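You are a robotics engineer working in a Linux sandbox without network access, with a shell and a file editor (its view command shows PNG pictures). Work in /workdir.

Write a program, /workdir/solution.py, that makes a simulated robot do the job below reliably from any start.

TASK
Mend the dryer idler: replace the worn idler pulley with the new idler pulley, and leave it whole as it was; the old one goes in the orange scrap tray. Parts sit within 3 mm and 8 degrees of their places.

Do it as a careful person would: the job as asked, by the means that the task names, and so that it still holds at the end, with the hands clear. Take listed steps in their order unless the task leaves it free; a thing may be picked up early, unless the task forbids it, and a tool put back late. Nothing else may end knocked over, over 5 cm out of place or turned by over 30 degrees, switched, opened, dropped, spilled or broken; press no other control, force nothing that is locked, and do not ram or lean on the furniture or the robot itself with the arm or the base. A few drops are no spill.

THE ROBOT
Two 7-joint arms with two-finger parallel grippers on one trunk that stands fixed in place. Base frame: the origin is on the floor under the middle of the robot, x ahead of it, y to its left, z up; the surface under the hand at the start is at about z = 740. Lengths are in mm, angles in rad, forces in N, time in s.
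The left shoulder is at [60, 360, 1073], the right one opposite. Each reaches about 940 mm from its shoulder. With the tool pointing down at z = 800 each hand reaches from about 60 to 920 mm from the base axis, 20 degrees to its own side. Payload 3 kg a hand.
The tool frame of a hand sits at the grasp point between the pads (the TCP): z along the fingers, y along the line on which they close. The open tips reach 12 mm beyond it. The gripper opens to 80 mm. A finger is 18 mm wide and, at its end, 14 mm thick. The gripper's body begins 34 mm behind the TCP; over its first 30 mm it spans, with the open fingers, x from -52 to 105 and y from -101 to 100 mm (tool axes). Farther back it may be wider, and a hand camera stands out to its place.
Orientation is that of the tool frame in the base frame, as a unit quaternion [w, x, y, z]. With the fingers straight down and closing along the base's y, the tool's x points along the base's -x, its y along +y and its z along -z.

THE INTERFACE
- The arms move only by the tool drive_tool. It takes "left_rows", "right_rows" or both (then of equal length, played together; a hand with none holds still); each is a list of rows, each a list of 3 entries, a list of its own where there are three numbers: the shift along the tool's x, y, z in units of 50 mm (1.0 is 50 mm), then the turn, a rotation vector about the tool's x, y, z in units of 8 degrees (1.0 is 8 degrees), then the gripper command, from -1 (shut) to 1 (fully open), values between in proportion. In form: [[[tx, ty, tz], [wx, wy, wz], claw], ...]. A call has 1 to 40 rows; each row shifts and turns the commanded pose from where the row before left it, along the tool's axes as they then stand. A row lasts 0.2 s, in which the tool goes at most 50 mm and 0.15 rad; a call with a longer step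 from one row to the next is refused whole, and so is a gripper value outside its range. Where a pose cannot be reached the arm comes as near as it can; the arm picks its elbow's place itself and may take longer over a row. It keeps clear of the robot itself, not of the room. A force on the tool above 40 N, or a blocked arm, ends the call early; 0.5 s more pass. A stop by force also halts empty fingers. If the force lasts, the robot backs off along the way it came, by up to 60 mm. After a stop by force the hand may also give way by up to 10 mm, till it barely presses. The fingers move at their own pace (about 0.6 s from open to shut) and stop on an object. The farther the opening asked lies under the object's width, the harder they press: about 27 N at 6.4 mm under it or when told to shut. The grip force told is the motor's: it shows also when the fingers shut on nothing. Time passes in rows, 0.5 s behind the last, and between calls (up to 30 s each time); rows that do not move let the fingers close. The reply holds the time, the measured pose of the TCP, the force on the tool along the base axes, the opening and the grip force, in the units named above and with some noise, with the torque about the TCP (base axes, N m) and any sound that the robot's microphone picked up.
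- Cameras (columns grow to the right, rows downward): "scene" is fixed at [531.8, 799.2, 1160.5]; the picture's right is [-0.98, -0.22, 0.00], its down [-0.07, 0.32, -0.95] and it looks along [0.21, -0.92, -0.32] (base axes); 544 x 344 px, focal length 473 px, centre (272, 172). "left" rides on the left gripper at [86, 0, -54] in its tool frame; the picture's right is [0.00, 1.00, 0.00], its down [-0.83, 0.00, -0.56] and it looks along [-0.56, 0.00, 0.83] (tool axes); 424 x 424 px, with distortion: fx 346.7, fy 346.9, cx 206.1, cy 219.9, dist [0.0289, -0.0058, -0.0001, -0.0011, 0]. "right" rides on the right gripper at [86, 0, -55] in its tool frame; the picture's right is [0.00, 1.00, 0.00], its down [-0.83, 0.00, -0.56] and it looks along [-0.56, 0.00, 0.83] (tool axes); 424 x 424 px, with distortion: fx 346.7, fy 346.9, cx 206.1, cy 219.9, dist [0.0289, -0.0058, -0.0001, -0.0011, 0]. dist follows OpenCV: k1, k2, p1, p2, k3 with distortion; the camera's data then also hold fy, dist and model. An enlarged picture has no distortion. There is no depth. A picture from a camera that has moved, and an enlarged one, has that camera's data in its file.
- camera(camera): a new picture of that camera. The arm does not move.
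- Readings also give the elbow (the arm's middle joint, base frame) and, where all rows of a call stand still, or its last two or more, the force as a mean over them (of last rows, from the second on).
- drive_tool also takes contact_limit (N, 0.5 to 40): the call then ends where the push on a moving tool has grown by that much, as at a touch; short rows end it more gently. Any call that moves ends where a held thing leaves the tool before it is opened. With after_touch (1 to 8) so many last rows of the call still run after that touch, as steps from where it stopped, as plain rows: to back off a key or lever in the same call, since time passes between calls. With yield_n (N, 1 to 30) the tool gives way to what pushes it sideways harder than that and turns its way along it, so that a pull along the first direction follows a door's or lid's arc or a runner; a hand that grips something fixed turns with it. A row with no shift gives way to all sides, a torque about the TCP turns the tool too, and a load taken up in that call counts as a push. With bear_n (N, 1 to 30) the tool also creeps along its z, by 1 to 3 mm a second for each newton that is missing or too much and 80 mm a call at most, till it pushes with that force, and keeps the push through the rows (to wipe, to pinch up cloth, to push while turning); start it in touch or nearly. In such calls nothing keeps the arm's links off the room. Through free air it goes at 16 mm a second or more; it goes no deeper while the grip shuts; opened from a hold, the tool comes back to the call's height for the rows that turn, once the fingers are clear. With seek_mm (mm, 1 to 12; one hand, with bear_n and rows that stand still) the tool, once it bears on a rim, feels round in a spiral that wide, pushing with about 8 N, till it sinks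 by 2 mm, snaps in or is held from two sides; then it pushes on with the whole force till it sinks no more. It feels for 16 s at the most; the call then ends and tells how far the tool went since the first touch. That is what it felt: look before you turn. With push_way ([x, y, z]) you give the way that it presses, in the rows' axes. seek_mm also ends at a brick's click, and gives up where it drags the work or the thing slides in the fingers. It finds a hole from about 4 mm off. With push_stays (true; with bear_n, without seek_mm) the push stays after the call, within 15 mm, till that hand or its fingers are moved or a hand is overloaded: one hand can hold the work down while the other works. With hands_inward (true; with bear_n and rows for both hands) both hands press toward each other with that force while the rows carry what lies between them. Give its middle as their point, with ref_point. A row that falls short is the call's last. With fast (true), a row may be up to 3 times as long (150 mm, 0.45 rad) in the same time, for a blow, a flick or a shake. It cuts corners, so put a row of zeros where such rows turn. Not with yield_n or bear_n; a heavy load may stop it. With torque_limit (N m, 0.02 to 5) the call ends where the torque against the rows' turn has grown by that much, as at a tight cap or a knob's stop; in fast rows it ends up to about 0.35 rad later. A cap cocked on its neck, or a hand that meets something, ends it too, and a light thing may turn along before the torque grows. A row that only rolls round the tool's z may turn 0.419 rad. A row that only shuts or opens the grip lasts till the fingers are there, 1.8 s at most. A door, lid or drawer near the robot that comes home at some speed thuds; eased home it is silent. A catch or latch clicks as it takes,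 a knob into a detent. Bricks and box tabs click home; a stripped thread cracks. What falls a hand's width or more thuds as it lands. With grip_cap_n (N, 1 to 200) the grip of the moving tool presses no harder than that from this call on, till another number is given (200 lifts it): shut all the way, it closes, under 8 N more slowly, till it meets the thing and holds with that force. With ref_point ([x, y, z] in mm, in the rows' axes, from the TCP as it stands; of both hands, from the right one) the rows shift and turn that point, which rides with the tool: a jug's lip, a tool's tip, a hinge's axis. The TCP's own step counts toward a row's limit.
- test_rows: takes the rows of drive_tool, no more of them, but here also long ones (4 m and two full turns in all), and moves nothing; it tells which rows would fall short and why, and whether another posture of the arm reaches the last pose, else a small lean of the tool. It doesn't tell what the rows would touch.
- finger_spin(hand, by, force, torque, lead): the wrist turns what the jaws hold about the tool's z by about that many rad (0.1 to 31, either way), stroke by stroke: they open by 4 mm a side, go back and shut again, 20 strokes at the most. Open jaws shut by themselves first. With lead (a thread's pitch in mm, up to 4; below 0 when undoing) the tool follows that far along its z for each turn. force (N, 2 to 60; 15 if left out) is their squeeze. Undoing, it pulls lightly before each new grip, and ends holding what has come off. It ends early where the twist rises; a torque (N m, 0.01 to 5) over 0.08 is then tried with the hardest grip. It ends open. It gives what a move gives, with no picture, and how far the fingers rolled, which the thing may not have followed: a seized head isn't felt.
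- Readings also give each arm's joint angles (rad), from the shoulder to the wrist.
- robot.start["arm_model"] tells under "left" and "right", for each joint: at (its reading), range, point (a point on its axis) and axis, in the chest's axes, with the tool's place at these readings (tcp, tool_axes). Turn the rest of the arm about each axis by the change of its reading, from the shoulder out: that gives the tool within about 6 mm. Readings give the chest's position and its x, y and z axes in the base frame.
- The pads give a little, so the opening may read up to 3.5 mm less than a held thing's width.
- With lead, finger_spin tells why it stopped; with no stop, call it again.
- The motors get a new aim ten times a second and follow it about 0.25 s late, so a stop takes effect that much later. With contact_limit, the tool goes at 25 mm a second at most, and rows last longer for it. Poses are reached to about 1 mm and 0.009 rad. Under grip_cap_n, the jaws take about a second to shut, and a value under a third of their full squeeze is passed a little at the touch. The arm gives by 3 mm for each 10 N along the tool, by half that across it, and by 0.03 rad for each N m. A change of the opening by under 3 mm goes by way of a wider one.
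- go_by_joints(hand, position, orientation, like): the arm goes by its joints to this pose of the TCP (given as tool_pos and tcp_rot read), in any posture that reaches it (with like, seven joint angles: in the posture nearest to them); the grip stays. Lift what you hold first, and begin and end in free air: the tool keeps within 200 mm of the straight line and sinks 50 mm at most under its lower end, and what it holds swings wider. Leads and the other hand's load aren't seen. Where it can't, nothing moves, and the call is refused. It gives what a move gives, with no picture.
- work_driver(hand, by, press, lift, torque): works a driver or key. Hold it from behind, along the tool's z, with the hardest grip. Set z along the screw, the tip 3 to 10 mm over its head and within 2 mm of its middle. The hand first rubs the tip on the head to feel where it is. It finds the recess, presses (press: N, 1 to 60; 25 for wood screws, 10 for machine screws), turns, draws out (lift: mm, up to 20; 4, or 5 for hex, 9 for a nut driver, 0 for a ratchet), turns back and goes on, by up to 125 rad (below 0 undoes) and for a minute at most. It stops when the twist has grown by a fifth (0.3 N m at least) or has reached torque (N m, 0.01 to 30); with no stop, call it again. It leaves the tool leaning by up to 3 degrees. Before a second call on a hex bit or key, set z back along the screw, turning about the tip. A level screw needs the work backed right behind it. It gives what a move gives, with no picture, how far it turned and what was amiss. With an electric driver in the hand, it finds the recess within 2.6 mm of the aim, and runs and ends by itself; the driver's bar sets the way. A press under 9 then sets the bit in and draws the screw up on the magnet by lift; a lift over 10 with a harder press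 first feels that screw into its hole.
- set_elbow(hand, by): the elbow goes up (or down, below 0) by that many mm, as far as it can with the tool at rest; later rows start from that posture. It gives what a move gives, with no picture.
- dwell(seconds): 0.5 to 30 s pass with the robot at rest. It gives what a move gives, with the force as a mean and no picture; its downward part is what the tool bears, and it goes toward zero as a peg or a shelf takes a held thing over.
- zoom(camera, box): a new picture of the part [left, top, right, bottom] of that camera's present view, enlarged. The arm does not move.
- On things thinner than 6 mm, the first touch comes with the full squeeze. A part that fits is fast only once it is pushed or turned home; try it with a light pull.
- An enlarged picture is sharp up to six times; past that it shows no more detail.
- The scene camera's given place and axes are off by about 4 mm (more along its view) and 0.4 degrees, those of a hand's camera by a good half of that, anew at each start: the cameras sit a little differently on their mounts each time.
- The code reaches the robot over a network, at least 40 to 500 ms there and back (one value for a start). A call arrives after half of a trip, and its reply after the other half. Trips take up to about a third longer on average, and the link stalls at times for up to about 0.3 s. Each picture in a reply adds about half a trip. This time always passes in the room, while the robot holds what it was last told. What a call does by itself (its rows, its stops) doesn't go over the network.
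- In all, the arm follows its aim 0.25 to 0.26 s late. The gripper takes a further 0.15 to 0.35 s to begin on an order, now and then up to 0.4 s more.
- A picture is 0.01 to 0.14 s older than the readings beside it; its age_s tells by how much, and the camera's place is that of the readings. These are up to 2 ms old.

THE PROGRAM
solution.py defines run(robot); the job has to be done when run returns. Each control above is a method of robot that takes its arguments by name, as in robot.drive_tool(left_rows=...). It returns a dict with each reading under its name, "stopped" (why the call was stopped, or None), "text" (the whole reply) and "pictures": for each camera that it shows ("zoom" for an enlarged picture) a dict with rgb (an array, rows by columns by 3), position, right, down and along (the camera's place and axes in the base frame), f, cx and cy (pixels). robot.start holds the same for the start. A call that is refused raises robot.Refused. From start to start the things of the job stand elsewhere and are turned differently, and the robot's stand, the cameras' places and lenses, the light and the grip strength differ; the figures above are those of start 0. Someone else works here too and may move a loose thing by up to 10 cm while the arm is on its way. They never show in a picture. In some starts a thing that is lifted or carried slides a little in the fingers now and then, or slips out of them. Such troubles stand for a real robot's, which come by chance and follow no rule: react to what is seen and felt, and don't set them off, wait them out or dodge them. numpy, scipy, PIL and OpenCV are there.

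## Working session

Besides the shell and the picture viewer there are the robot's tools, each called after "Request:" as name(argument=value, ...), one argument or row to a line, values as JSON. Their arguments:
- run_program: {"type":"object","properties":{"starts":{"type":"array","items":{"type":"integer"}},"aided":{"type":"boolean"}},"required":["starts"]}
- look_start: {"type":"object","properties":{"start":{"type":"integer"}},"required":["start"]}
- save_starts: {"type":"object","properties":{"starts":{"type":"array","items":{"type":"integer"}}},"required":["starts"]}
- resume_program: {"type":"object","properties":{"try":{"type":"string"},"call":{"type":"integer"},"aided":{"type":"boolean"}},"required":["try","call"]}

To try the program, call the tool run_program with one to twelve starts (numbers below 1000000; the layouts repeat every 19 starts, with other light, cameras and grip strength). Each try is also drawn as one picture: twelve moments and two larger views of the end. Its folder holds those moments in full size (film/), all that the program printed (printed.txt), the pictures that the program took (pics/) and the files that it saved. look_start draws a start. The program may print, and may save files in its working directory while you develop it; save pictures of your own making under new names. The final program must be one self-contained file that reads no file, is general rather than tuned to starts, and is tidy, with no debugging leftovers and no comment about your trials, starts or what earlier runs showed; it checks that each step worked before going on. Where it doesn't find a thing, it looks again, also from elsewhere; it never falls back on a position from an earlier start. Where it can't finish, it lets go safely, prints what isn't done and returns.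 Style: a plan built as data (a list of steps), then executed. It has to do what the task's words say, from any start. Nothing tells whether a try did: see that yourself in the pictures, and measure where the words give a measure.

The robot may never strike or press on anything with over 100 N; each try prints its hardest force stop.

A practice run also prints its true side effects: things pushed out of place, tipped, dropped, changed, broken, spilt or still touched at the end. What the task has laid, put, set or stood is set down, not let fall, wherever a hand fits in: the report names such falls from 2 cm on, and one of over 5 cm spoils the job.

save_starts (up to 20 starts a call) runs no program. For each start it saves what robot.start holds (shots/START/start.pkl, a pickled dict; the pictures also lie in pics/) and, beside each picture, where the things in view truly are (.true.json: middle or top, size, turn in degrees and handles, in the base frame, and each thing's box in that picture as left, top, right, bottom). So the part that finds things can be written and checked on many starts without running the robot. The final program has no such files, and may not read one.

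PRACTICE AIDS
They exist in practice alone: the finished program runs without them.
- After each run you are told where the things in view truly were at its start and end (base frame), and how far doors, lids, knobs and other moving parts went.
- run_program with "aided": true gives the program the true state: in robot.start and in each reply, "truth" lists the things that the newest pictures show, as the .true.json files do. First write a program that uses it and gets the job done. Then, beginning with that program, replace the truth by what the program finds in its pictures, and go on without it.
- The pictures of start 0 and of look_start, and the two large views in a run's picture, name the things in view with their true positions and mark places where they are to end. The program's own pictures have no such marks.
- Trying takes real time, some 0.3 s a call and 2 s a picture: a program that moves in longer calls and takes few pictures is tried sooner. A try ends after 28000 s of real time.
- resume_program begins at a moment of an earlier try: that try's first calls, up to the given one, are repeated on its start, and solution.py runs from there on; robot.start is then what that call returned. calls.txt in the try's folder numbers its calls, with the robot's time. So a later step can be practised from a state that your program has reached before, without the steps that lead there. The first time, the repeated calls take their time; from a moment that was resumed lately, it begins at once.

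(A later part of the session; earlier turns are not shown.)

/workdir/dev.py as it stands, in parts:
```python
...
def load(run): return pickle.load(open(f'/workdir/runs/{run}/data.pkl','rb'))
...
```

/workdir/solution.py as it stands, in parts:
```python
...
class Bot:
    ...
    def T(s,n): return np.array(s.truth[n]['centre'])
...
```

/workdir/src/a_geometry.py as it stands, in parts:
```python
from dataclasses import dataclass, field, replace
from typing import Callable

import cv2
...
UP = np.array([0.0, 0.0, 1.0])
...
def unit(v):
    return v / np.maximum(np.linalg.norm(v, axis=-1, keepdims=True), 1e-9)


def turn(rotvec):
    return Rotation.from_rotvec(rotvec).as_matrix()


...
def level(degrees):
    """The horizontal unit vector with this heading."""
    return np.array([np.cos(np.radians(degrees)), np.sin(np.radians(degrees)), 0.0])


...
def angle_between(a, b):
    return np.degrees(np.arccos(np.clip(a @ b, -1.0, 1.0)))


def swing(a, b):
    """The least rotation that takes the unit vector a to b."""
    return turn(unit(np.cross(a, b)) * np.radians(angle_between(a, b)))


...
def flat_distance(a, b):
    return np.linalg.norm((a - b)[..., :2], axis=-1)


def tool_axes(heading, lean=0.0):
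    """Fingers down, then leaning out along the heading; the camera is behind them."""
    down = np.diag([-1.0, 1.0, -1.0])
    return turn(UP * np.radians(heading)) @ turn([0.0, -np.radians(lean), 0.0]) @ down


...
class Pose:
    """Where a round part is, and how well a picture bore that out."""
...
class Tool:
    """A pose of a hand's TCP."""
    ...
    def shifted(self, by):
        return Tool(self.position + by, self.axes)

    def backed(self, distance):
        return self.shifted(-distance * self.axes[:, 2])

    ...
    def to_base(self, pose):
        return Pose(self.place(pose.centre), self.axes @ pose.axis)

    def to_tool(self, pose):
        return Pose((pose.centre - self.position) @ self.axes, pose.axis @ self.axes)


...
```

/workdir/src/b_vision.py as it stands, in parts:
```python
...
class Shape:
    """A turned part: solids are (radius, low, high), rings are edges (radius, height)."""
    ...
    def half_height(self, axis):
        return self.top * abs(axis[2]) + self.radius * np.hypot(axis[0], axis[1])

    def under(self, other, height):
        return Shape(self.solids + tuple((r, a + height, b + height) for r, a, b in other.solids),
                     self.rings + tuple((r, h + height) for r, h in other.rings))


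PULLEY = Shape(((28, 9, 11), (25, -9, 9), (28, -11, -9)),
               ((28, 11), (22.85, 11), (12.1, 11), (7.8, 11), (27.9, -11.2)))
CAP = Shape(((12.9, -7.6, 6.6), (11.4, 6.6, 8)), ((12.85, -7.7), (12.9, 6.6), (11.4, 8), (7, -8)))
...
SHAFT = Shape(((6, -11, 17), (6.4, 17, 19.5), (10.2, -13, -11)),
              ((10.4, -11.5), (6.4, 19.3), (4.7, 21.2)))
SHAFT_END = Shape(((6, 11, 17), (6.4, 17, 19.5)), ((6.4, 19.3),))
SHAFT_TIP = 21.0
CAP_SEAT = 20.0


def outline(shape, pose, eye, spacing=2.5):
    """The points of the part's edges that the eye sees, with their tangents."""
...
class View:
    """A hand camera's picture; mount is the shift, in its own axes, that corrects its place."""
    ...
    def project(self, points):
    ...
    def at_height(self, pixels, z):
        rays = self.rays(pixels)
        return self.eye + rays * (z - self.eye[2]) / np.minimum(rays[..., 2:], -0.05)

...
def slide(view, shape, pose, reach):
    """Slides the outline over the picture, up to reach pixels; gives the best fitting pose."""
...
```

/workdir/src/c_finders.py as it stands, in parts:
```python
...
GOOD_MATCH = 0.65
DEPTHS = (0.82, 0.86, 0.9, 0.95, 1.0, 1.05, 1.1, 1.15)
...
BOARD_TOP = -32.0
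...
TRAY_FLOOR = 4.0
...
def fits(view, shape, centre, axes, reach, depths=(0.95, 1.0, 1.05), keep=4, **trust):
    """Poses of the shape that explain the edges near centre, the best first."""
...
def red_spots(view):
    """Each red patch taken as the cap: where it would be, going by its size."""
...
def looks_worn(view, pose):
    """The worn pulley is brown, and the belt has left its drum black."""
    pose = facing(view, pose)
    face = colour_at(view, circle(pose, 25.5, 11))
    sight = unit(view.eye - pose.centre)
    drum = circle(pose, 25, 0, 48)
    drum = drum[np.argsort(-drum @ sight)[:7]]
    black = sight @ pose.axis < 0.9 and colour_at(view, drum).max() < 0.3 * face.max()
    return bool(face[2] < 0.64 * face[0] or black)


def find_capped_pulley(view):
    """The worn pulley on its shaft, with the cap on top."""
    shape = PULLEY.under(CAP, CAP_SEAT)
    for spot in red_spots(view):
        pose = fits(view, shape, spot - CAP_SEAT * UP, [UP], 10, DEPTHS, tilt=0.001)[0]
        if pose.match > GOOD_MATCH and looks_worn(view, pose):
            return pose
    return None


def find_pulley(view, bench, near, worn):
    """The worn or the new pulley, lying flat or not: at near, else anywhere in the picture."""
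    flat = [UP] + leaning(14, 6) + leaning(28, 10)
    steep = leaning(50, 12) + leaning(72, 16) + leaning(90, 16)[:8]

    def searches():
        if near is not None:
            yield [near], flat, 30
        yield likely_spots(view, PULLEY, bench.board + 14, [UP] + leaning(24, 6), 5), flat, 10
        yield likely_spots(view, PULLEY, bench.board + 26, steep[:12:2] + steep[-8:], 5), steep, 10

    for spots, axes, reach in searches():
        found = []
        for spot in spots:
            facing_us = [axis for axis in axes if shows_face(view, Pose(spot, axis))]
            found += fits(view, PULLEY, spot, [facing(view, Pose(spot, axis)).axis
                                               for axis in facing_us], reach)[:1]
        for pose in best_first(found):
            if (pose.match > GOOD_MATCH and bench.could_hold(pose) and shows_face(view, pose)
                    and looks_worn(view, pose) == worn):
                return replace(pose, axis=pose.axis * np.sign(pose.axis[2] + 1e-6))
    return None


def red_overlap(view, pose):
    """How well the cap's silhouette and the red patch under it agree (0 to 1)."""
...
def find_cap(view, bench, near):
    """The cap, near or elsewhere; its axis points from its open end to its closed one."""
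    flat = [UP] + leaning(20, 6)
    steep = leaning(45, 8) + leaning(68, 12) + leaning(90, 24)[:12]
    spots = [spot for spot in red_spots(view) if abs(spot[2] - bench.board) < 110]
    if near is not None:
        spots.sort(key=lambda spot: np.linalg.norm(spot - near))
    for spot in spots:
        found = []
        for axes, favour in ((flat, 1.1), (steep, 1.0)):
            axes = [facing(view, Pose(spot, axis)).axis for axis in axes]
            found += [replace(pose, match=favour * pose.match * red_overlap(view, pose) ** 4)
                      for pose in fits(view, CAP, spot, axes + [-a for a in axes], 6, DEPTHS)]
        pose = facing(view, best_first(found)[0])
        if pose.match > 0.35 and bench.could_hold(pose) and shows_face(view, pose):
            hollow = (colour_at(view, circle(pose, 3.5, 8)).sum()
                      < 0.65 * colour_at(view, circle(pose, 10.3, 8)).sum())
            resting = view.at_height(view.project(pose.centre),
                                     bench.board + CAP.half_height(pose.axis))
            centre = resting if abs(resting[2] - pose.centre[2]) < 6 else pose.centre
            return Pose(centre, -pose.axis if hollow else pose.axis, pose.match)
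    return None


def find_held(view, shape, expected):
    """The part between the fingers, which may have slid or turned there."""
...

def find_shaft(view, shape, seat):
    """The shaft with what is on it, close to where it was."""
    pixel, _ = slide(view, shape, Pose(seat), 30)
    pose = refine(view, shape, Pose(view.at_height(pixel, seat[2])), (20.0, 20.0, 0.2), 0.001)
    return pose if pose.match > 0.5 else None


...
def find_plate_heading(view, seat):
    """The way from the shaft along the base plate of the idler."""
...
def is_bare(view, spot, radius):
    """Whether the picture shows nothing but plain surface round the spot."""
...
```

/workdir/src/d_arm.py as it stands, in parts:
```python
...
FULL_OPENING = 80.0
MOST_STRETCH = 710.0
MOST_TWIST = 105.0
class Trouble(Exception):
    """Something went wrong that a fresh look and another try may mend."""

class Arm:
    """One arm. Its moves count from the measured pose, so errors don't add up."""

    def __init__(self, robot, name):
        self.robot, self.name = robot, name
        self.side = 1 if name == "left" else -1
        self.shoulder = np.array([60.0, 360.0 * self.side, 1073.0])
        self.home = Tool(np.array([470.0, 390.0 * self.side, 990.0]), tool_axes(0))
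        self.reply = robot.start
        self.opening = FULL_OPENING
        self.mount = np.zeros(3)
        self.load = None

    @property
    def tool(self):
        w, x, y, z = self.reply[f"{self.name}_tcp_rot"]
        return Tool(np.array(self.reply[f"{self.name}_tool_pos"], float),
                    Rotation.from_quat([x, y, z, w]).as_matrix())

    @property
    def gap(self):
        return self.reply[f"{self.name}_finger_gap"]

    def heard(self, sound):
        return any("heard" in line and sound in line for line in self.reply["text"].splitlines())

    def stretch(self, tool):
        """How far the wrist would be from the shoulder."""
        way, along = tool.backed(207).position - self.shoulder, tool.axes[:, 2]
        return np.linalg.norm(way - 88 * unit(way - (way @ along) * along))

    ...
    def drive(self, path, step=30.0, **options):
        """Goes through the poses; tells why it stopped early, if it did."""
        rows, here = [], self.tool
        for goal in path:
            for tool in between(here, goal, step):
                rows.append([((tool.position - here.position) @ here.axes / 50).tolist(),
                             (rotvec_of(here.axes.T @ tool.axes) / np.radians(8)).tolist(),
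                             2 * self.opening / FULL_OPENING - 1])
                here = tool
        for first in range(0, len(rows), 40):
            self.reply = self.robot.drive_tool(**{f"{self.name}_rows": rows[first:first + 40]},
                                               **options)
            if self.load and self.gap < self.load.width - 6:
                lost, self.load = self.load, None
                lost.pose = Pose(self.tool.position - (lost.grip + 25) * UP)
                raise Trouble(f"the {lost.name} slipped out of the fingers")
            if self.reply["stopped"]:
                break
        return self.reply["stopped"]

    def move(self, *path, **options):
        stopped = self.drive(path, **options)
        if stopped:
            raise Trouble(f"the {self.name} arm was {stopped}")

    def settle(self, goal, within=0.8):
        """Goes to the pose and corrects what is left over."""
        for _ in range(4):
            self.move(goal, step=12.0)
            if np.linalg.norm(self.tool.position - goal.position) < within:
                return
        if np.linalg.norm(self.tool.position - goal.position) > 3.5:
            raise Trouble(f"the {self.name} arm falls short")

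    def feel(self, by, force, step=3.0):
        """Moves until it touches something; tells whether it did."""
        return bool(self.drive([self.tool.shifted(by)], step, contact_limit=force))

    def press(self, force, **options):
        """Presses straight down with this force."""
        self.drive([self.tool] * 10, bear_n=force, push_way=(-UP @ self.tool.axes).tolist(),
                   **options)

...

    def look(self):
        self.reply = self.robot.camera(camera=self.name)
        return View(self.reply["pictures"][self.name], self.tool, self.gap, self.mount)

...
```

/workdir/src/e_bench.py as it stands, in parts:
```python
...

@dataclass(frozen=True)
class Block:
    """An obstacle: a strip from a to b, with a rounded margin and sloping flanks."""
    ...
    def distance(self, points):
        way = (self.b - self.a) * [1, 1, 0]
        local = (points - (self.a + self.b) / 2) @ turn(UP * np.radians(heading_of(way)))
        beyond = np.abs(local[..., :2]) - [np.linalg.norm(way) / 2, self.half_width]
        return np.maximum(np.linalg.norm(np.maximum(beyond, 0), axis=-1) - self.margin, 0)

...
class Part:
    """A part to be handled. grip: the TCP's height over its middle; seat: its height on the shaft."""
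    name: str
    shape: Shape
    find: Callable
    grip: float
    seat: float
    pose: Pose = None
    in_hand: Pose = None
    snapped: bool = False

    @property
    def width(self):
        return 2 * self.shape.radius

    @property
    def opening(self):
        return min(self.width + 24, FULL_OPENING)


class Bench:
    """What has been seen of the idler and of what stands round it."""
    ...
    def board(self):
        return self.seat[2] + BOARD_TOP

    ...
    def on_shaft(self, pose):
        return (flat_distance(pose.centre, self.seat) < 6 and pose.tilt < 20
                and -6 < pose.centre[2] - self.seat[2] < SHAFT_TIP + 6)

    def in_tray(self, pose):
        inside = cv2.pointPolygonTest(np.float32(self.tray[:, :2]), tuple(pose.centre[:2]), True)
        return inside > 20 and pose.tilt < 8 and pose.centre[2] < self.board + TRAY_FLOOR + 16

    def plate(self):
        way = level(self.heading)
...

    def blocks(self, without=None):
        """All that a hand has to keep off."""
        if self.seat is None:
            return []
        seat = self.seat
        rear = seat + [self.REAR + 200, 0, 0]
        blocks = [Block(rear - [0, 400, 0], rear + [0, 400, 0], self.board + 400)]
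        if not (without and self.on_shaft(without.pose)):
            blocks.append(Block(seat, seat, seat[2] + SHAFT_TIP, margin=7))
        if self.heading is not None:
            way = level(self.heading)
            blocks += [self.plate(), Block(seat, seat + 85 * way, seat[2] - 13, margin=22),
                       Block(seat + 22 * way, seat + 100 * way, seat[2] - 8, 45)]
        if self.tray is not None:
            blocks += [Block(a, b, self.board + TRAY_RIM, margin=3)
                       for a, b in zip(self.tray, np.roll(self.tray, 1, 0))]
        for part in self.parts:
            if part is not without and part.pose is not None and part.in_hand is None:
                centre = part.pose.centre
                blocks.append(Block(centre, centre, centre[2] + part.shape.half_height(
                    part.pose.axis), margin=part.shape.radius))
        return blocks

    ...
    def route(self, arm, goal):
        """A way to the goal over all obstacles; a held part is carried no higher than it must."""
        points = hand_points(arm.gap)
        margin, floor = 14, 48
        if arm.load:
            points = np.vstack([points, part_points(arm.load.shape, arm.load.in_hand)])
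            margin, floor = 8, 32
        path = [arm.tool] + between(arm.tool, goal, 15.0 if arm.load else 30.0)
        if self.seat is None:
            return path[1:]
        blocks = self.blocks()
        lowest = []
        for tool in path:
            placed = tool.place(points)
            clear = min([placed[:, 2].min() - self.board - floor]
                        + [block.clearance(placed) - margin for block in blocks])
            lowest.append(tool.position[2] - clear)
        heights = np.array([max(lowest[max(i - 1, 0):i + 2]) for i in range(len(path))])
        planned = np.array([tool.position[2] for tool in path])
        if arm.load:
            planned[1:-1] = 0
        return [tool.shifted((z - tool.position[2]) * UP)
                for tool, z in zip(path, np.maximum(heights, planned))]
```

```bash
cd /workdir && python - <<'E'
p='src/c_finders.py'; s=open(p).read()
s=s.replace('''            resting = view.at_height(view.project(pose.centre),
                                     bench.board + CAP.half_height(pose.axis))
            centre = resting if abs(resting[2] - pose.centre[2]) < 6 else pose.centre
            return Pose(centre, -pose.axis if hollow else pose.axis, pose.match)
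    return None
''','''            axis = -pose.axis if hollow else pose.axis
            upright = UP if angle_between(axis, UP) < 20 else axis
            for z in (bench.board + CAP.half_height(upright), bench.seat[2] + CAP_SEAT):
                if abs(z - pose.centre[2]) < 6:
                    return Pose(view.at_height(view.project(pose.centre), z), upright)
            return Pose(pose.centre, axis)
    return None
''')
s=s.replace('''def find_shaft(view, shape, seat):
    """The shaft with what is on it, close to where it was."""
    pixel, _ = slide(view, shape, Pose(seat), 30)''','''def find_shaft(view, shape, seat, reach):
    """The shaft with what is on it, within reach pixels of where it was."""
    pixel, _ = slide(view, shape, Pose(seat), reach)''')
s=s.replace('''    shape = PULLEY.under(CAP, CAP_SEAT)
    for spot in red_spots(view):
        pose = fits(view, shape, spot''','''    for spot in red_spots(view):
        pose = fits(view, CAPPED_PULLEY, spot''')
s+='''

def locate_together(views, poses):
    """One thing seen from several sides: its place, and the shift of the camera on its mount."""
    rows, sums = [np.c_[np.zeros((3, 3)), np.eye(3) / 2.5]], [np.zeros(3)]
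    for view, pose in zip(views, poses):
        sight = unit(pose.centre - view.eye)
        weight = np.eye(3) / 0.35 + np.outer(sight, sight) * (1 / 0.8 - 1 / 0.35)
        rows.append(weight @ np.c_[np.eye(3), -view.axes])
        sums.append(weight @ pose.centre)
    answer = np.linalg.lstsq(np.vstack(rows), np.concatenate(sums), rcond=None)[0]
    return answer[:3], answer[3:]
'''
open(p,'w').write(s)
p='src/b_vision.py'; s=open(p).read()
s=s.replace('''SHAFT_END = Shape(((6, 11, 17), (6.4, 17, 19.5)), ((6.4, 19.3),))
SHAFT_TIP = 21.0
CAP_SEAT = 20.0
''','''SHAFT_TIP = 21.0
CAP_SEAT = 20.0
OPEN_PULLEY = PULLEY.under(Shape(((6, 11, 17), (6.4, 17, 19.5)), ((6.4, 19.3),)), 0)
CAPPED_PULLEY = PULLEY.under(CAP, CAP_SEAT)
''')
open(p,'w').write(s)

p='src/d_arm.py'; s=open(p).read()
s=s.replace('''        self.load = None

    @property
    def tool''','''        self.load = None
        self.hold = None
        self.sounds = ""

    @property
    def tool''')
s=s.replace('''    def heard(self, sound):
        return any("heard" in line and sound in line for line in self.reply["text"].splitlines())
''','''    @property
    def held(self):
        """Where the load is, going by how it was last seen in the fingers."""
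        return self.tool.to_base(self.hold)
''')
s=s.replace('''            if self.load and self.gap < self.load.width - 6:
                lost, self.load = self.load, None
                lost.pose = Pose(self.tool.position - (lost.grip + 25) * UP)
''','''            self.sounds += "".join(line for line in self.reply["text"].splitlines()
                                   if "heard" in line)
            if self.load and self.gap < self.load.width - 6:
                lost, self.load = self.load, None
                lost.pose = Pose(self.held.centre - 25 * UP)
''')
s=s.replace('''    def look(self):''','''    def let_go(self):
        """Opens a little and draws the fingers up from the part."""
        part, self.load = self.load, None
        part.pose = self.held
        self.grip(part.width + RELEASE)
        self.move(self.tool.shifted(35 * UP), step=10.0)

    def look(self):''')
s=s.replace("MOST_STRETCH = 710.0","RELEASE = 12.0\nMOST_STRETCH = 710.0")
s=s.replace('''class Arm:''','''def expect(condition, complaint):
    if not condition:
        raise Trouble(complaint)


class Arm:''')
s=s.replace('''        if stopped:
            raise Trouble(f"the {self.name} arm was {stopped}")''','''        expect(not stopped, f"the {self.name} arm was {stopped}")''')
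s=s.replace('''        if np.linalg.norm(self.tool.position - goal.position) > 3.5:
            raise Trouble(f"the {self.name} arm falls short")''','''        expect(np.linalg.norm(self.tool.position - goal.position) < 3.5,
               f"the {self.name} arm falls short")''')
open(p,'w').write(s)

p='src/e_bench.py'; s=open(p).read()
s=s.replace('''    """A part to be handled. grip: the TCP's height over its middle; seat: its height on the shaft."""''','''    """grip: how far over its middle it is held; seat: its height on the shaft; push: to seat it."""''')
s=s.replace('''    pose: Pose = None
    in_hand: Pose = None
    snapped: bool = False
''','''    push: float
    snaps: bool = False
    snapped: bool = False
    pose: Pose = None
''')
s=s.replace('''self.board + 400)]
        if not (without and self.on_shaft(without.pose)):
            blocks.append(Block(seat, seat, seat[2] + SHAFT_TIP, margin=7))
''','''self.board + 400),
                  Block(seat, seat, seat[2] + SHAFT_TIP, margin=7)]
''')
s=s.replace(" and part.in_hand is None:",":").replace("arm.load.in_hand","arm.hold")
s=s.replace("@dataclass\nclass Part:","@dataclass(eq=False)\nclass Part:")
open(p,'w').write(s)
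p='src/a_geometry.py'; s=open(p).read()
s=s.replace("from typing import Callable\n","from functools import partial\nfrom typing import Callable\n")
open(p,'w').write(s)
E
cat > src/f_job.py <<'E'


# ---------------------------------------------------------------- the job

HOVER = 50.0
PEEK = 45.0
HEADINGS = range(-130, 131, 10)
LEANS = (0, 8, 14, 20, 26, -8, -16, -24)
SWEEP = np.array([[x, y, 760.0] for x in (710, 570) for y in (-50, 190, -270)])


class Job:
    """The things that the steps of the plan do. Each raises Trouble unless it has worked."""

    def __init__(self, robot):
        self.arms = {name: Arm(robot, name) for name in ("left", "right")}
        self.active = self.arms["left"]
        self.parts = {
            "cap": Part("retainer cap", CAP, find_cap, 7, CAP_SEAT, 18, snaps=True),
            "worn": Part("worn pulley", PULLEY, partial(find_pulley, worn=True), 8, 0, 10),
            "new": Part("new pulley", PULLEY, partial(find_pulley, worn=False), 8, 0, 10)}
        self.bench = Bench(list(self.parts.values()))

    # ---- getting about and looking

    def park(self, arm):
        if np.linalg.norm(arm.tool.position - arm.home.position) > 25:
            arm.move(*self.bench.route(arm, arm.home))

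    def travel(self, arm, goal):
        for other in self.arms.values():
            if other is not arm:
                self.park(other)
        self.active = arm
        arm.move(*self.bench.route(arm, goal))

    def looks(self, sights, arm=None):
        """A picture for each (target, distance, turned, lean) that can be reached."""
        for target, *how in sights:
            over = Tool(target + 80 * UP, tool_axes(0))
            nearer = arm or min(self.arms.values(),
                                key=lambda a: a.stretch(over) - 70 * (a is self.active))
            lookout = nearer.lookout(target, *how)
            if lookout:
                nearer.opening = nearer.opening if nearer.load else FULL_OPENING
                self.travel(nearer, lookout)
                yield nearer.look()

    def sweep(self, first):
        """Pictures of ever more of the bench, beginning near the point."""
        targets = sorted(SWEEP, key=lambda target: flat_distance(target, first))
        return self.looks((target, 380, turned) for turned in (0, 40) for target in targets)

    def spot(self, part, view):
        pose = part.find(view, self.bench, part.pose and part.pose.centre)
        part.pose = pose or part.pose
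        return pose is not None

    def spot_nearby(self, part):
        sights = [(part.pose.centre, *how) for how in ((170, 0), (260, 50), (260, -50))]
        return any(self.spot(part, view) for view in self.looks(sights))

    def locate(self, part):
        """Looks where the part was, then all over, and then at it from close by."""
        before = part.pose
        if before and self.spot_nearby(part):
            if flat_distance(part.pose.centre, before.centre) < 30 or self.spot_nearby(part):
                return part.pose
        first = before.centre if before else self.bench.seat - 100 * level(self.bench.heading)
        for view in self.sweep(first):
            if self.spot(part, view) and self.spot_nearby(part):
                return part.pose
        raise Trouble(f"the {part.name} is nowhere to be seen")

    # ---- taking stock

    def find_idler(self):
        for view in self.sweep(SWEEP[0]):
            pose = find_capped_pulley(view)
            if pose:
                return self.note_idler(pose.centre)
        raise Trouble("the idler is nowhere to be seen")

    def note_idler(self, seat):
        self.bench.seat = seat
        self.parts["worn"].pose = Pose(seat)
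        self.parts["cap"].pose = Pose(seat + CAP_SEAT * UP)

    def measure_idler(self, hand):
        """Sees the idler from several sides, which also trues up this hand's camera."""
        arm, seat = self.arms[hand], self.bench.seat
        sights = [(seat, 170, *how) for how in ((-55, 0), (0, 24), (55, 0), (0, 0))]
        views, poses = [], []
        for view in self.looks(sights, arm):
            pose = fits(view, CAPPED_PULLEY, seat, [UP], 40, DEPTHS[2:], tilt=0.001)[0]
            if pose.match > GOOD_MATCH:
                views.append(view)
                poses.append(pose)
        if len(views) < 3:
            self.find_idler()
            raise Trouble("the idler isn't where it was seen")
        seat, shift = locate_together(views, poses)
        arm.mount = arm.mount + shift
        self.note_idler(seat)

    def survey_board(self):
        """Notes how the base plate lies and where there is room to lay a part aside."""
        bench = self.bench
        around = [bench.seat + BOARD_TOP * UP + reach * level(way)
                  for reach in (98, 120) for way in range(120, 301, 15)]
        sights = [(bench.seat + [-20, -50, BOARD_TOP], 360, turned) for turned in (0, 30, -30)]
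        for view in self.looks(sights):
            bench.heading = find_plate_heading(view, bench.seat)
            bench.bare_spots = [spot for spot in around
                                if bench.plate().distance(spot) > 40 and is_bare(view, spot, 30)]
            if bench.bare_spots:
                return
        raise Trouble("there is no room to lay a part aside")

    def find_tray(self):
        bench = self.bench
        bench.tray = bench.tray if bench.tray is not None else next(
            (tray for view in self.sweep(bench.seat + [0, 200, 0])
             if (tray := find_tray(view, bench.board)) is not None), None)
        expect(bench.tray is not None, "the scrap tray is nowhere to be seen")
        for view in self.looks((bench.tray.mean(0), *how) for how in ((250, 0), (330, 30))):
            tray = find_tray(view, bench.board)
            if tray is not None:
                bench.tray = tray
                return
        bench.tray = None
        raise Trouble("the scrap tray isn't where it was seen")

    def find_part(self, name):
        self.locate(self.parts[name])

    # ---- choosing poses

    def placing(self, arm, part, hold, spot):
        """The least awkward pose in which the arm has the part level at the spot, and its hazard."""
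        bench, blocks = self.bench, self.bench.blocks(without=part)
        upright = swing(tool_axes(0) @ hold.axis, UP) @ tool_axes(0)
        options = []
        for heading in HEADINGS:
            axes = turn(UP * np.radians(heading)) @ upright
            tool = Tool(spot - axes @ hold.centre, axes)
            if bench.on_shaft(Pose(spot)):
                passed = [tool, self.peeking(part, tool)]
            else:
                passed = [tool.shifted(4 * UP)]
            options.append((sum(bench.hazard(arm, t, part.width + RELEASE, blocks, bench.board)
                                for t in passed), tool))
        return min(options, key=lambda option: option[0])

    @staticmethod
    def poised(part, seated):
        """From the pose with the part seated, the one with it just over the tip of the shaft."""
        return seated.shifted((SHAFT_TIP + 6 + part.shape.top - part.seat) * UP)

    def peeking(self, part, seated):
        """A little past the shaft, where the camera sees both it and the held part."""
        return self.poised(part, seated).shifted(PEEK * level(seated.heading) + 3 * UP)

    def gripping(self, part, spot):
        """The arm and the pose best fit to take the part and to leave it level at the spot."""
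        bench, pose = self.bench, part.pose
        blocks = bench.blocks(without=part)
        floor = min(bench.board, pose.centre[2] - part.shape.top)
        aligned = swing(UP, pose.axis) if pose.tilt > 3 else np.eye(3)
        options = []
        for arm in self.arms.values():
            for lean in LEANS:
                grips = [Tool(pose.centre, aligned @ tool_axes(heading, lean)).backed(part.grip)
                         for heading in HEADINGS]
                hazards = [bench.hazard(arm, grip, part.opening, blocks, floor) for grip in grips]
                grip = grips[np.argmin(hazards)]
                if min(hazards) < np.inf:
                    hold = grip.to_tool(Pose(pose.centre, aligned[:, 2]))
                    hazard = min(hazards) + self.placing(arm, part, hold, spot)[0]
                    options.append((hazard + abs(lean) / 5 + (arm is not self.active), arm, grip))
        hazard, arm, grip = min(options, key=lambda option: option[0], default=(np.inf, None, None))
        expect(hazard < np.inf, f"there is no way to take the {part.name}")
        return arm, grip

    def free_spot(self, part):
        """Where the part's middle can rest, well away from the other things."""
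        others = [other.pose.centre for other in self.parts.values()
                  if other is not part and other.pose]

        def room(spot):
            apart = min([flat_distance(spot, other) for other in others
                         if not self.bench.on_shaft(Pose(other))] + [130])
            return apart - 0.5 * flat_distance(spot, self.bench.seat) - 0.05 * spot[1]

        return max(self.bench.bare_spots, key=room) + part.shape.top * UP

    # ---- handling

    def take(self, part, spot):
        """Picks the part up in a way that suits the spot where it is to go; gives the arm."""
        for _ in range(5):
            arm, grip = self.gripping(part, spot)
            arm.opening = part.opening
            self.travel(arm, grip.backed(HOVER))
            before = part.pose
            if not self.spot(part, arm.look()):
                self.locate(part)
            elif (np.linalg.norm(part.pose.centre - before.centre) < 5
                  and angle_between(part.pose.axis, before.axis) < 6):
                break
        else:
            raise Trouble(f"the {part.name} doesn't lie still")
        grip = Tool(part.pose.centre, grip.axes).backed(part.grip)
        arm.feel(grip.position - arm.tool.position, 6, step=5.0)
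        pose = find_held(arm.look(), part.shape, part.pose)
        expect(pose and np.linalg.norm(pose.centre - part.pose.centre) < 7
               and np.linalg.norm(grip.position - arm.tool.position) < 8,
               f"the {part.name} isn't between the fingers")
        arm.settle(Tool(pose.centre, grip.axes).backed(part.grip), 1.0)
        arm.grip(0)
        expect(-4 < arm.gap - part.width < 2, f"the fingers didn't close on the {part.name}")
        arm.load, arm.hold = part, arm.tool.to_tool(pose)
        part.pose, part.snapped = None, False
        arm.move(self.bench.route(arm, arm.tool)[0], step=4.0)
        self.see_hold(arm, arm.look())
        return arm

    @staticmethod
    def see_hold(arm, view):
        """Notes how the load sits in the fingers; gives how far it has slid since the last look."""
        before = arm.held
        pose = find_held(view, arm.load.shape, before)
        if pose is None:
            return np.inf
        arm.hold = arm.tool.to_tool(pose)
        return np.linalg.norm(pose.centre - before.centre) + angle_between(pose.axis, before.axis) / 3

    @staticmethod
    def levelled(arm, spot):
        axes = swing(arm.held.axis, UP) @ arm.tool.axes
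        return Tool(spot - axes @ arm.hold.centre, axes)

    def set_down(self, arm, spot):
        part = arm.load
        for _ in range(3):
            hazard, tool = self.placing(arm, part, arm.hold, spot)
            expect(hazard < np.inf, f"there is no way to set the {part.name} down")
            self.travel(arm, tool.shifted(25 * UP))
            if not 2.5 < self.see_hold(arm, arm.look()) < np.inf:
                break
        arm.settle(tool.shifted(14 * UP), 1.5)
        touched = arm.feel(-30 * UP, 4)
        expect(touched and arm.held.centre[2] - spot[2] < 7,
               f"the {part.name} didn't come to rest where it should")
        arm.let_go()

    def see_shaft(self, arm, view):
        """Notes where the shaft is now, for the idler stands loose on the board."""
        bench = self.bench
        shape = SHAFT if arm.load.shape is PULLEY else OPEN_PULLEY
        pose = find_shaft(view, shape, bench.seat, 36)
        if pose is None:
            sights = [(bench.seat, 170, turned) for turned in (0, 40, -40)]
            pose = next(filter(None, (find_shaft(other, shape, bench.seat, 120)
                                      for other in self.looks(sights, arm))), None)
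        expect(pose, "the shaft is nowhere to be seen")
        bench.seat = np.r_[pose.centre[:2], bench.seat[2]]

    def put_on_shaft(self, arm):
        part, bench = arm.load, self.bench
        for _ in range(3):
            hazard, tool = self.placing(arm, part, arm.hold, bench.seat + part.seat * UP)
            expect(hazard < np.inf, f"the {part.name} sits badly in the fingers")
            self.travel(arm, self.peeking(part, tool))
            view = arm.look()
            self.see_hold(arm, view)
            self.see_shaft(arm, view)
            for _ in range(3):
                arm.settle(self.poised(part, self.levelled(arm, bench.seat + part.seat * UP)))
                slid_by = self.see_hold(arm, arm.look())
                if slid_by < 1.2:
                    break
            expect(slid_by < np.inf, f"the {part.name} can't be made out in the fingers")
            if self.push_home(arm):
                return arm.let_go()
            arm.move(bench.route(arm, arm.tool)[0], step=4.0)
            self.see_hold(arm, arm.look())
        raise Trouble(f"the {part.name} won't go onto the shaft")

    def push_home(self, arm):
        """Lowers the load onto the shaft, feeling for its hole if need be; tells if it is home."""
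        part = arm.load

        def proud():
            return arm.held.centre[2] - self.bench.seat[2] - part.seat

        arm.sounds = ""
        arm.feel(-(proud() + 4) * UP, 8, step=2.5)
        if proud() > 3:
            arm.press(part.push, seek_mm=4)
        if not part.snaps:
            return proud() < 5
        if "snap" not in arm.sounds and proud() < 4:
            arm.press(part.push)
        part.snapped = "snap" in arm.sounds or proud() < 3 and arm.feel(4 * UP, 4, step=0.4)
        return part.snapped

    # ---- moving the parts

    def lies_aside(self, part):
        return flat_distance(self.locate(part).centre, self.bench.seat) > 65

    def lay_aside(self, name):
        part = self.parts[name]
        if not self.lies_aside(part):
            spot = self.free_spot(part)
            self.set_down(self.take(part, spot), spot)
            expect(self.lies_aside(part), f"the {part.name} is still in the way")

    def scrap(self, name):
        part, bench = self.parts[name], self.bench
        self.find_tray()
        if not bench.in_tray(self.locate(part)):
            spot = bench.tray.mean(0) + (TRAY_FLOOR + part.shape.top) * UP
            self.set_down(self.take(part, spot), spot)
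            expect(bench.in_tray(self.locate(part)), f"the {part.name} isn't in the tray")

    def is_mounted(self, part):
        pose = self.locate(part)
        return (self.bench.on_shaft(pose) and pose.tilt < 4 and part.snapped == part.snaps
                and abs(pose.centre[2] - self.bench.seat[2] - part.seat) < 2.5)

    def mount(self, name):
        part = self.parts[name]
        if not self.is_mounted(part):
            self.put_on_shaft(self.take(part, self.bench.seat + part.seat * UP))
            expect(self.is_mounted(part), f"the {part.name} isn't home on the shaft")

    def inspect(self):
        """The new pulley is on the shaft under the cap, and the worn one lies in the tray."""
        self.scrap("worn")
        seat = self.bench.seat
        for view in self.looks((seat, 170, turned) for turned in (0, 40, -40)):
            pose = find_shaft(view, CAPPED_PULLEY, seat, 60)
            if (pose and not looks_worn(view, pose)
                    and red_overlap(view, Pose(pose.centre + CAP_SEAT * UP)) > 0.75):
                return
        raise Trouble("the idler doesn't look whole")

    def clear_hands(self):
        for arm in self.arms.values():
            self.park(arm)

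    def recover(self):
        """Sets down whatever is still held, and lifts the open hand clear."""
        arm = self.active
        if arm.load:
            with suppress(Trouble):
                self.set_down(arm, self.free_spot(arm.load))
        if arm.load:
            with suppress(Trouble):
                arm.feel((self.bench.board - 15 - arm.held.centre[2]) * UP, 4)
                arm.let_go()
        with suppress(Trouble):
            arm.grip(max(arm.opening, arm.gap + RELEASE))
            arm.move(self.bench.route(arm, arm.tool)[0], step=10.0)


# ---------------------------------------------------------------- the plan

TRIES = 6

PLAN = [
    ("find the idler", Job.find_idler),
    ("measure the idler with the left hand's camera", Job.measure_idler, "left"),
    ("find the scrap tray", Job.find_tray),
    ("measure the idler with the right hand's camera", Job.measure_idler, "right"),
    ("find room on the board", Job.survey_board),
    ("find the new pulley", Job.find_part, "new"),
    ("pull off the retainer cap and lay it aside", Job.lay_aside, "cap"),
    ("lay the worn pulley in the scrap tray", Job.scrap, "worn"),
    ("put the new pulley on the shaft", Job.mount, "new"),
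    ("press the retainer cap back on", Job.mount, "cap"),
    ("inspect the work", Job.inspect),
    ("take the hands clear", Job.clear_hands),
]


def carry_out(robot, job, step):
    """Tries a step until it has worked; tells whether it has."""
    words, action, *subject = step
    for _ in range(TRIES):
        try:
            action(job, *subject)
            return True
        except (Trouble, robot.Refused) as trouble:
            print(f"While trying to {words}: {trouble}.")
            with suppress(robot.Refused):
                job.recover()
    return False


def run(robot):
    job = Job(robot)
    for number, step in enumerate(PLAN):
        if not carry_out(robot, job, step):
            with suppress(Trouble, robot.Refused):
                job.clear_hands()
            print("Not done: " + "; ".join(words for words, *_ in PLAN[number:]) + ".")
            return
    print("The new pulley is on the idler under its cap, and the worn one is in the scrap tray.")
E
sed -i 's/^from dataclasses/from contextlib import suppress\nfrom dataclasses/' src/a_geometry.py
cat > z_dev.py <<'E'


# ==== development wrapper
import pickle, traceback, time as _time
_LOG, _DATA = [], []
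np.set_printoptions(precision=1, suppress=True, linewidth=200)
def _log(*a): _LOG.append(' '.join(map(str, a)))
class _Proxy:
    def __init__(s, r): s.r = r; s.start = r.start; s.Refused = r.Refused; s.n = 0
    def drive_tool(s, **k):
        h = 'left' if 'left_rows' in k else 'right'; s.n += 1
        L = s.r.drive_tool(**k)
        w, x, y, z = L[h + '_tcp_rot']; T = Tool(np.array(L[h + '_tool_pos']), Rotation.from_quat([x, y, z, w]).as_matrix())
        _log('  #%d' % s.n, L['t'], h[0], len(k[h + '_rows']), T.position, 'hd%.0f ln%.0f' % (T.heading, angle_between(T.axes[:, 2], -UP)), 'F', L[h + '_contact_force'], 'gap', L[h + '_finger_gap'],
             {a: b for a, b in k.items() if 'rows' not in a and a != 'push_way'} or '', (L['stopped'] or '')[:90],
             [l[:160] for l in L['text'].split('\n') if not l.startswith(('left', 'right', 't:', 'chest', 'stopped'))] or '')
        return L
    def camera(s, camera):
        s.n += 1; L = s.r.camera(camera=camera)
        _log('  #%d' % s.n, 'PIC', len(_DATA), camera, ' | '.join('%s %s t%s' % (t['name'][:4], t['centre'], t.get('tilt')) for t in L.get('truth', []) if 'centre' in t and t['name'][:4] in ('red ', 'worn', 'new ')))
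        return L
_look = Arm.look
def _look2(s):
    v = _look(s); p = s.reply['pictures'][s.name]
    _DATA.append(dict(hand=s.name, pic=p, pose=(s.tool.position, s.tool.axes), gap=s.gap, mount=s.mount, truth=s.reply.get('truth', []), seat=_JOB[0].bench.seat, found=[]))
    return v
Arm.look = _look2
def _show(r):
    if isinstance(r, Pose): return '%s tilt %.1f m%.2f' % (r.centre, r.tilt, r.match)
    if isinstance(r, tuple): return ' '.join(map(_show, r))
    if isinstance(r, np.ndarray) and r.ndim == 2: return str(r.mean(0))
    return str(r)
def _wrap(name):
    f = globals()[name]
    def g(*a, **k):
        t = _time.process_time(); r = f(*a, **k); _log('    ', name, k or '', _show(r), '%.1fs' % (_time.process_time() - t))
        if isinstance(r, Pose): _DATA[-1]['found'].append((name, 'CAP' if name == 'find_cap' or a[1:2] == (CAP,) else 'SHAFT' if a[1:2] == (SHAFT,) else 'PULLEY', r.centre, r.axis))
        return r
    globals()[name] = g
for _n in 'find_capped_pulley find_pulley find_cap find_held find_shaft find_tray locate_together find_plate_heading'.split(): _wrap(_n)
_carry, _run, _JOB, _print = carry_out, run, [None], print
def print(*a): _log('!!', *a); _print(*a)
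def carry_out(robot, job, step):
    _JOB[0] = job; _log('==', step[0]); return _carry(robot, job, step)
def run(robot):
    try: _run(_Proxy(robot))
    except Exception: _log(traceback.format_exc()); raise
    finally: pickle.dump(_DATA, open('data.pkl', 'wb')); open('log.txt', 'w').write('\n'.join(_LOG) + '\n')
E
cat > build.sh <<'E'
#!/bin/sh
cd /workdir
if [ "$1" = final ]; then cat src/*.py > solution.py; else cat src/*.py z_dev.py > solution.py; fi
python -c "import ast;ast.parse(open('solution.py').read())" && wc -l solution.py
E
chmod +x build.sh; ./build.sh; python -c "exec(open('/workdir/solution.py').read())"
```

```text
1320 solution.py
```

Request:
run_program(
  starts=[0],
  aided=true,
)

```text
start 0: the program crashed; ended at 4 s after 3 calls; force stops 0; side effects: none; picture: runs/008_start0/film.png
truly, at the start (base frame, mm): new idler pulley middle [742.0, -196.0, 763.0], turned -172.0 degrees; red retainer cap middle [710.0, -45.0, 804.0], turned -90.0 degrees; worn idler pulley middle [710.0, -45.0, 784.0], turned -90.0 degrees; scrap tray top [710.0, 168.0, 756.0], turned -90.0 degrees; orange scrap tray middle [710.0, 168.0, 767.0], turned -90.0 degrees; idler arm middle [710.0, -10.0, 778.0], turned -90.0 degrees; idler job board middle [700.0, -10.0, 746.0], turned -90.0 degrees
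truly, at the end (base frame, mm): new idler pulley middle [742.0, -196.0, 763.0], turned -172.0 degrees; red retainer cap middle [710.0, -45.0, 804.0], turned -90.0 degrees; worn idler pulley middle [710.0, -45.0, 784.0], turned -90.0 degrees; scrap tray top [710.0, 168.0, 756.0], turned -90.0 degrees; idler arm middle [710.0, -10.0, 778.0], turned -90.0 degrees; idler job board middle [700.0, -10.0, 746.0], turned -90.0 degrees; orange scrap tray middle [710.0, 168.0, 767.0], turned -90.0 degrees
Traceback (most recent call last):
  File "solution.py", line 1318, in run
    try: _run(_Proxy(robot))
         ~~~~^^^^^^^^^^^^^^^
  File "solution.py", line 1267, in run
    if not carry_out(robot, job, step):
           ~~~~~~~~~^^^^^^^^^^^^^^^^^^
  File "solution.py", line 1316, in carry_out
    _JOB[0] = job; _log('==', step[0]); return _carry(robot, job, step)
                                               ~~~~~~^^^^^^^^^^^^^^^^^^
  File "solution.py", line 1255, in carry_out
    action(job, *subject)
    ~~~~~~^^^^^^^^^^^^^^^
  File "solution.py", line 939, in find_idler
    for view in self.sweep(SWEEP[0]):
                ~~~~~~~~~~^^^^^^^^^^
  File "solution.py", line 908, in looks
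    yield nearer.look()
          ~~~~~~~~~~~^^
  File "solution.py", line 1296, in _look2
    v = _look(s); p = s.reply['pictures'][s.name]
  File "solution.py", line 701, in look
    return View(self.reply["pictures"][self.name], self.tool, self.gap, self.mount)
                                                   ^^^^^^^^^
  File "solution.py", line 623, in tool
    w, x, y, z = self.reply[f"{self.name}_tcp_rot"]
                 ~~~~~~~~~~^^^^^^^^^^^^^^^^^^^^^^^^
KeyError: 'left_tcp_rot'
```

```bash
cd /workdir && wc -l src/*.py z_dev.py && python - <<'E'
p='src/d_arm.py'; s=open(p).read()
s=s.replace('''        self.reply = self.robot.camera(camera=self.name)
        return View(self.reply["pictures"][self.name], self.tool, self.gap, self.mount)''','''        picture = self.robot.camera(camera=self.name)["pictures"][self.name]
        return View(picture, self.tool, self.gap, self.mount)''')
open(p,'w').write(s)
p='z_dev.py'; s=open(p).read()
s=s.replace("L = s.r.camera(camera=camera)","L = s.last = s.r.camera(camera=camera)").replace("p = s.reply['pictures'][s.name]","p = s.robot.last['pictures'][s.name]").replace("s.reply.get('truth', [])","s.robot.last.get('truth', [])")
open(p,'w').write(s)
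E
./build.sh
```

```text
  108 src/a_geometry.py
  214 src/b_vision.py
  262 src/c_finders.py
  143 src/d_arm.py
  134 src/e_bench.py
  411 src/f_job.py
   48 z_dev.py
 1320 total
1320 solution.py
```

Request:
run_program(
  starts=[0],
  aided=true,
)

```text
start 0: the program ran to its end; ended at 194 s after 125 calls; force stops 0; side effects: none; picture: runs/009_start0/film.png
truly, at the start (base frame, mm): new idler pulley middle [742.0, -196.0, 763.0], turned -172.0 degrees; red retainer cap middle [710.0, -45.0, 804.0], turned -90.0 degrees; worn idler pulley middle [710.0, -45.0, 784.0], turned -90.0 degrees; scrap tray top [710.0, 168.0, 756.0], turned -90.0 degrees; orange scrap tray middle [710.0, 168.0, 767.0], turned -90.0 degrees; idler arm middle [710.0, -10.0, 778.0], turned -90.0 degrees; idler job board middle [700.0, -10.0, 746.0], turned -90.0 degrees
truly, at the end (base frame, mm): new idler pulley middle [710.0, -44.0, 784.0], turned -93.0 degrees; red retainer cap middle [710.0, -45.0, 804.0], turned -91.0 degrees; worn idler pulley middle [711.0, 169.0, 767.0], turned -50.0 degrees; scrap tray top [710.0, 168.0, 756.0], turned -90.0 degrees; orange scrap tray middle [710.0, 168.0, 767.0], turned -90.0 degrees
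truly, parts that move: second window handle turns from 0 (shut) to 90 (open) degrees: 0 at the start, 0 to 0 on the way, 0 at the end
The new pulley is on the idler under its cap, and the worn one is in the scrap tray.
```

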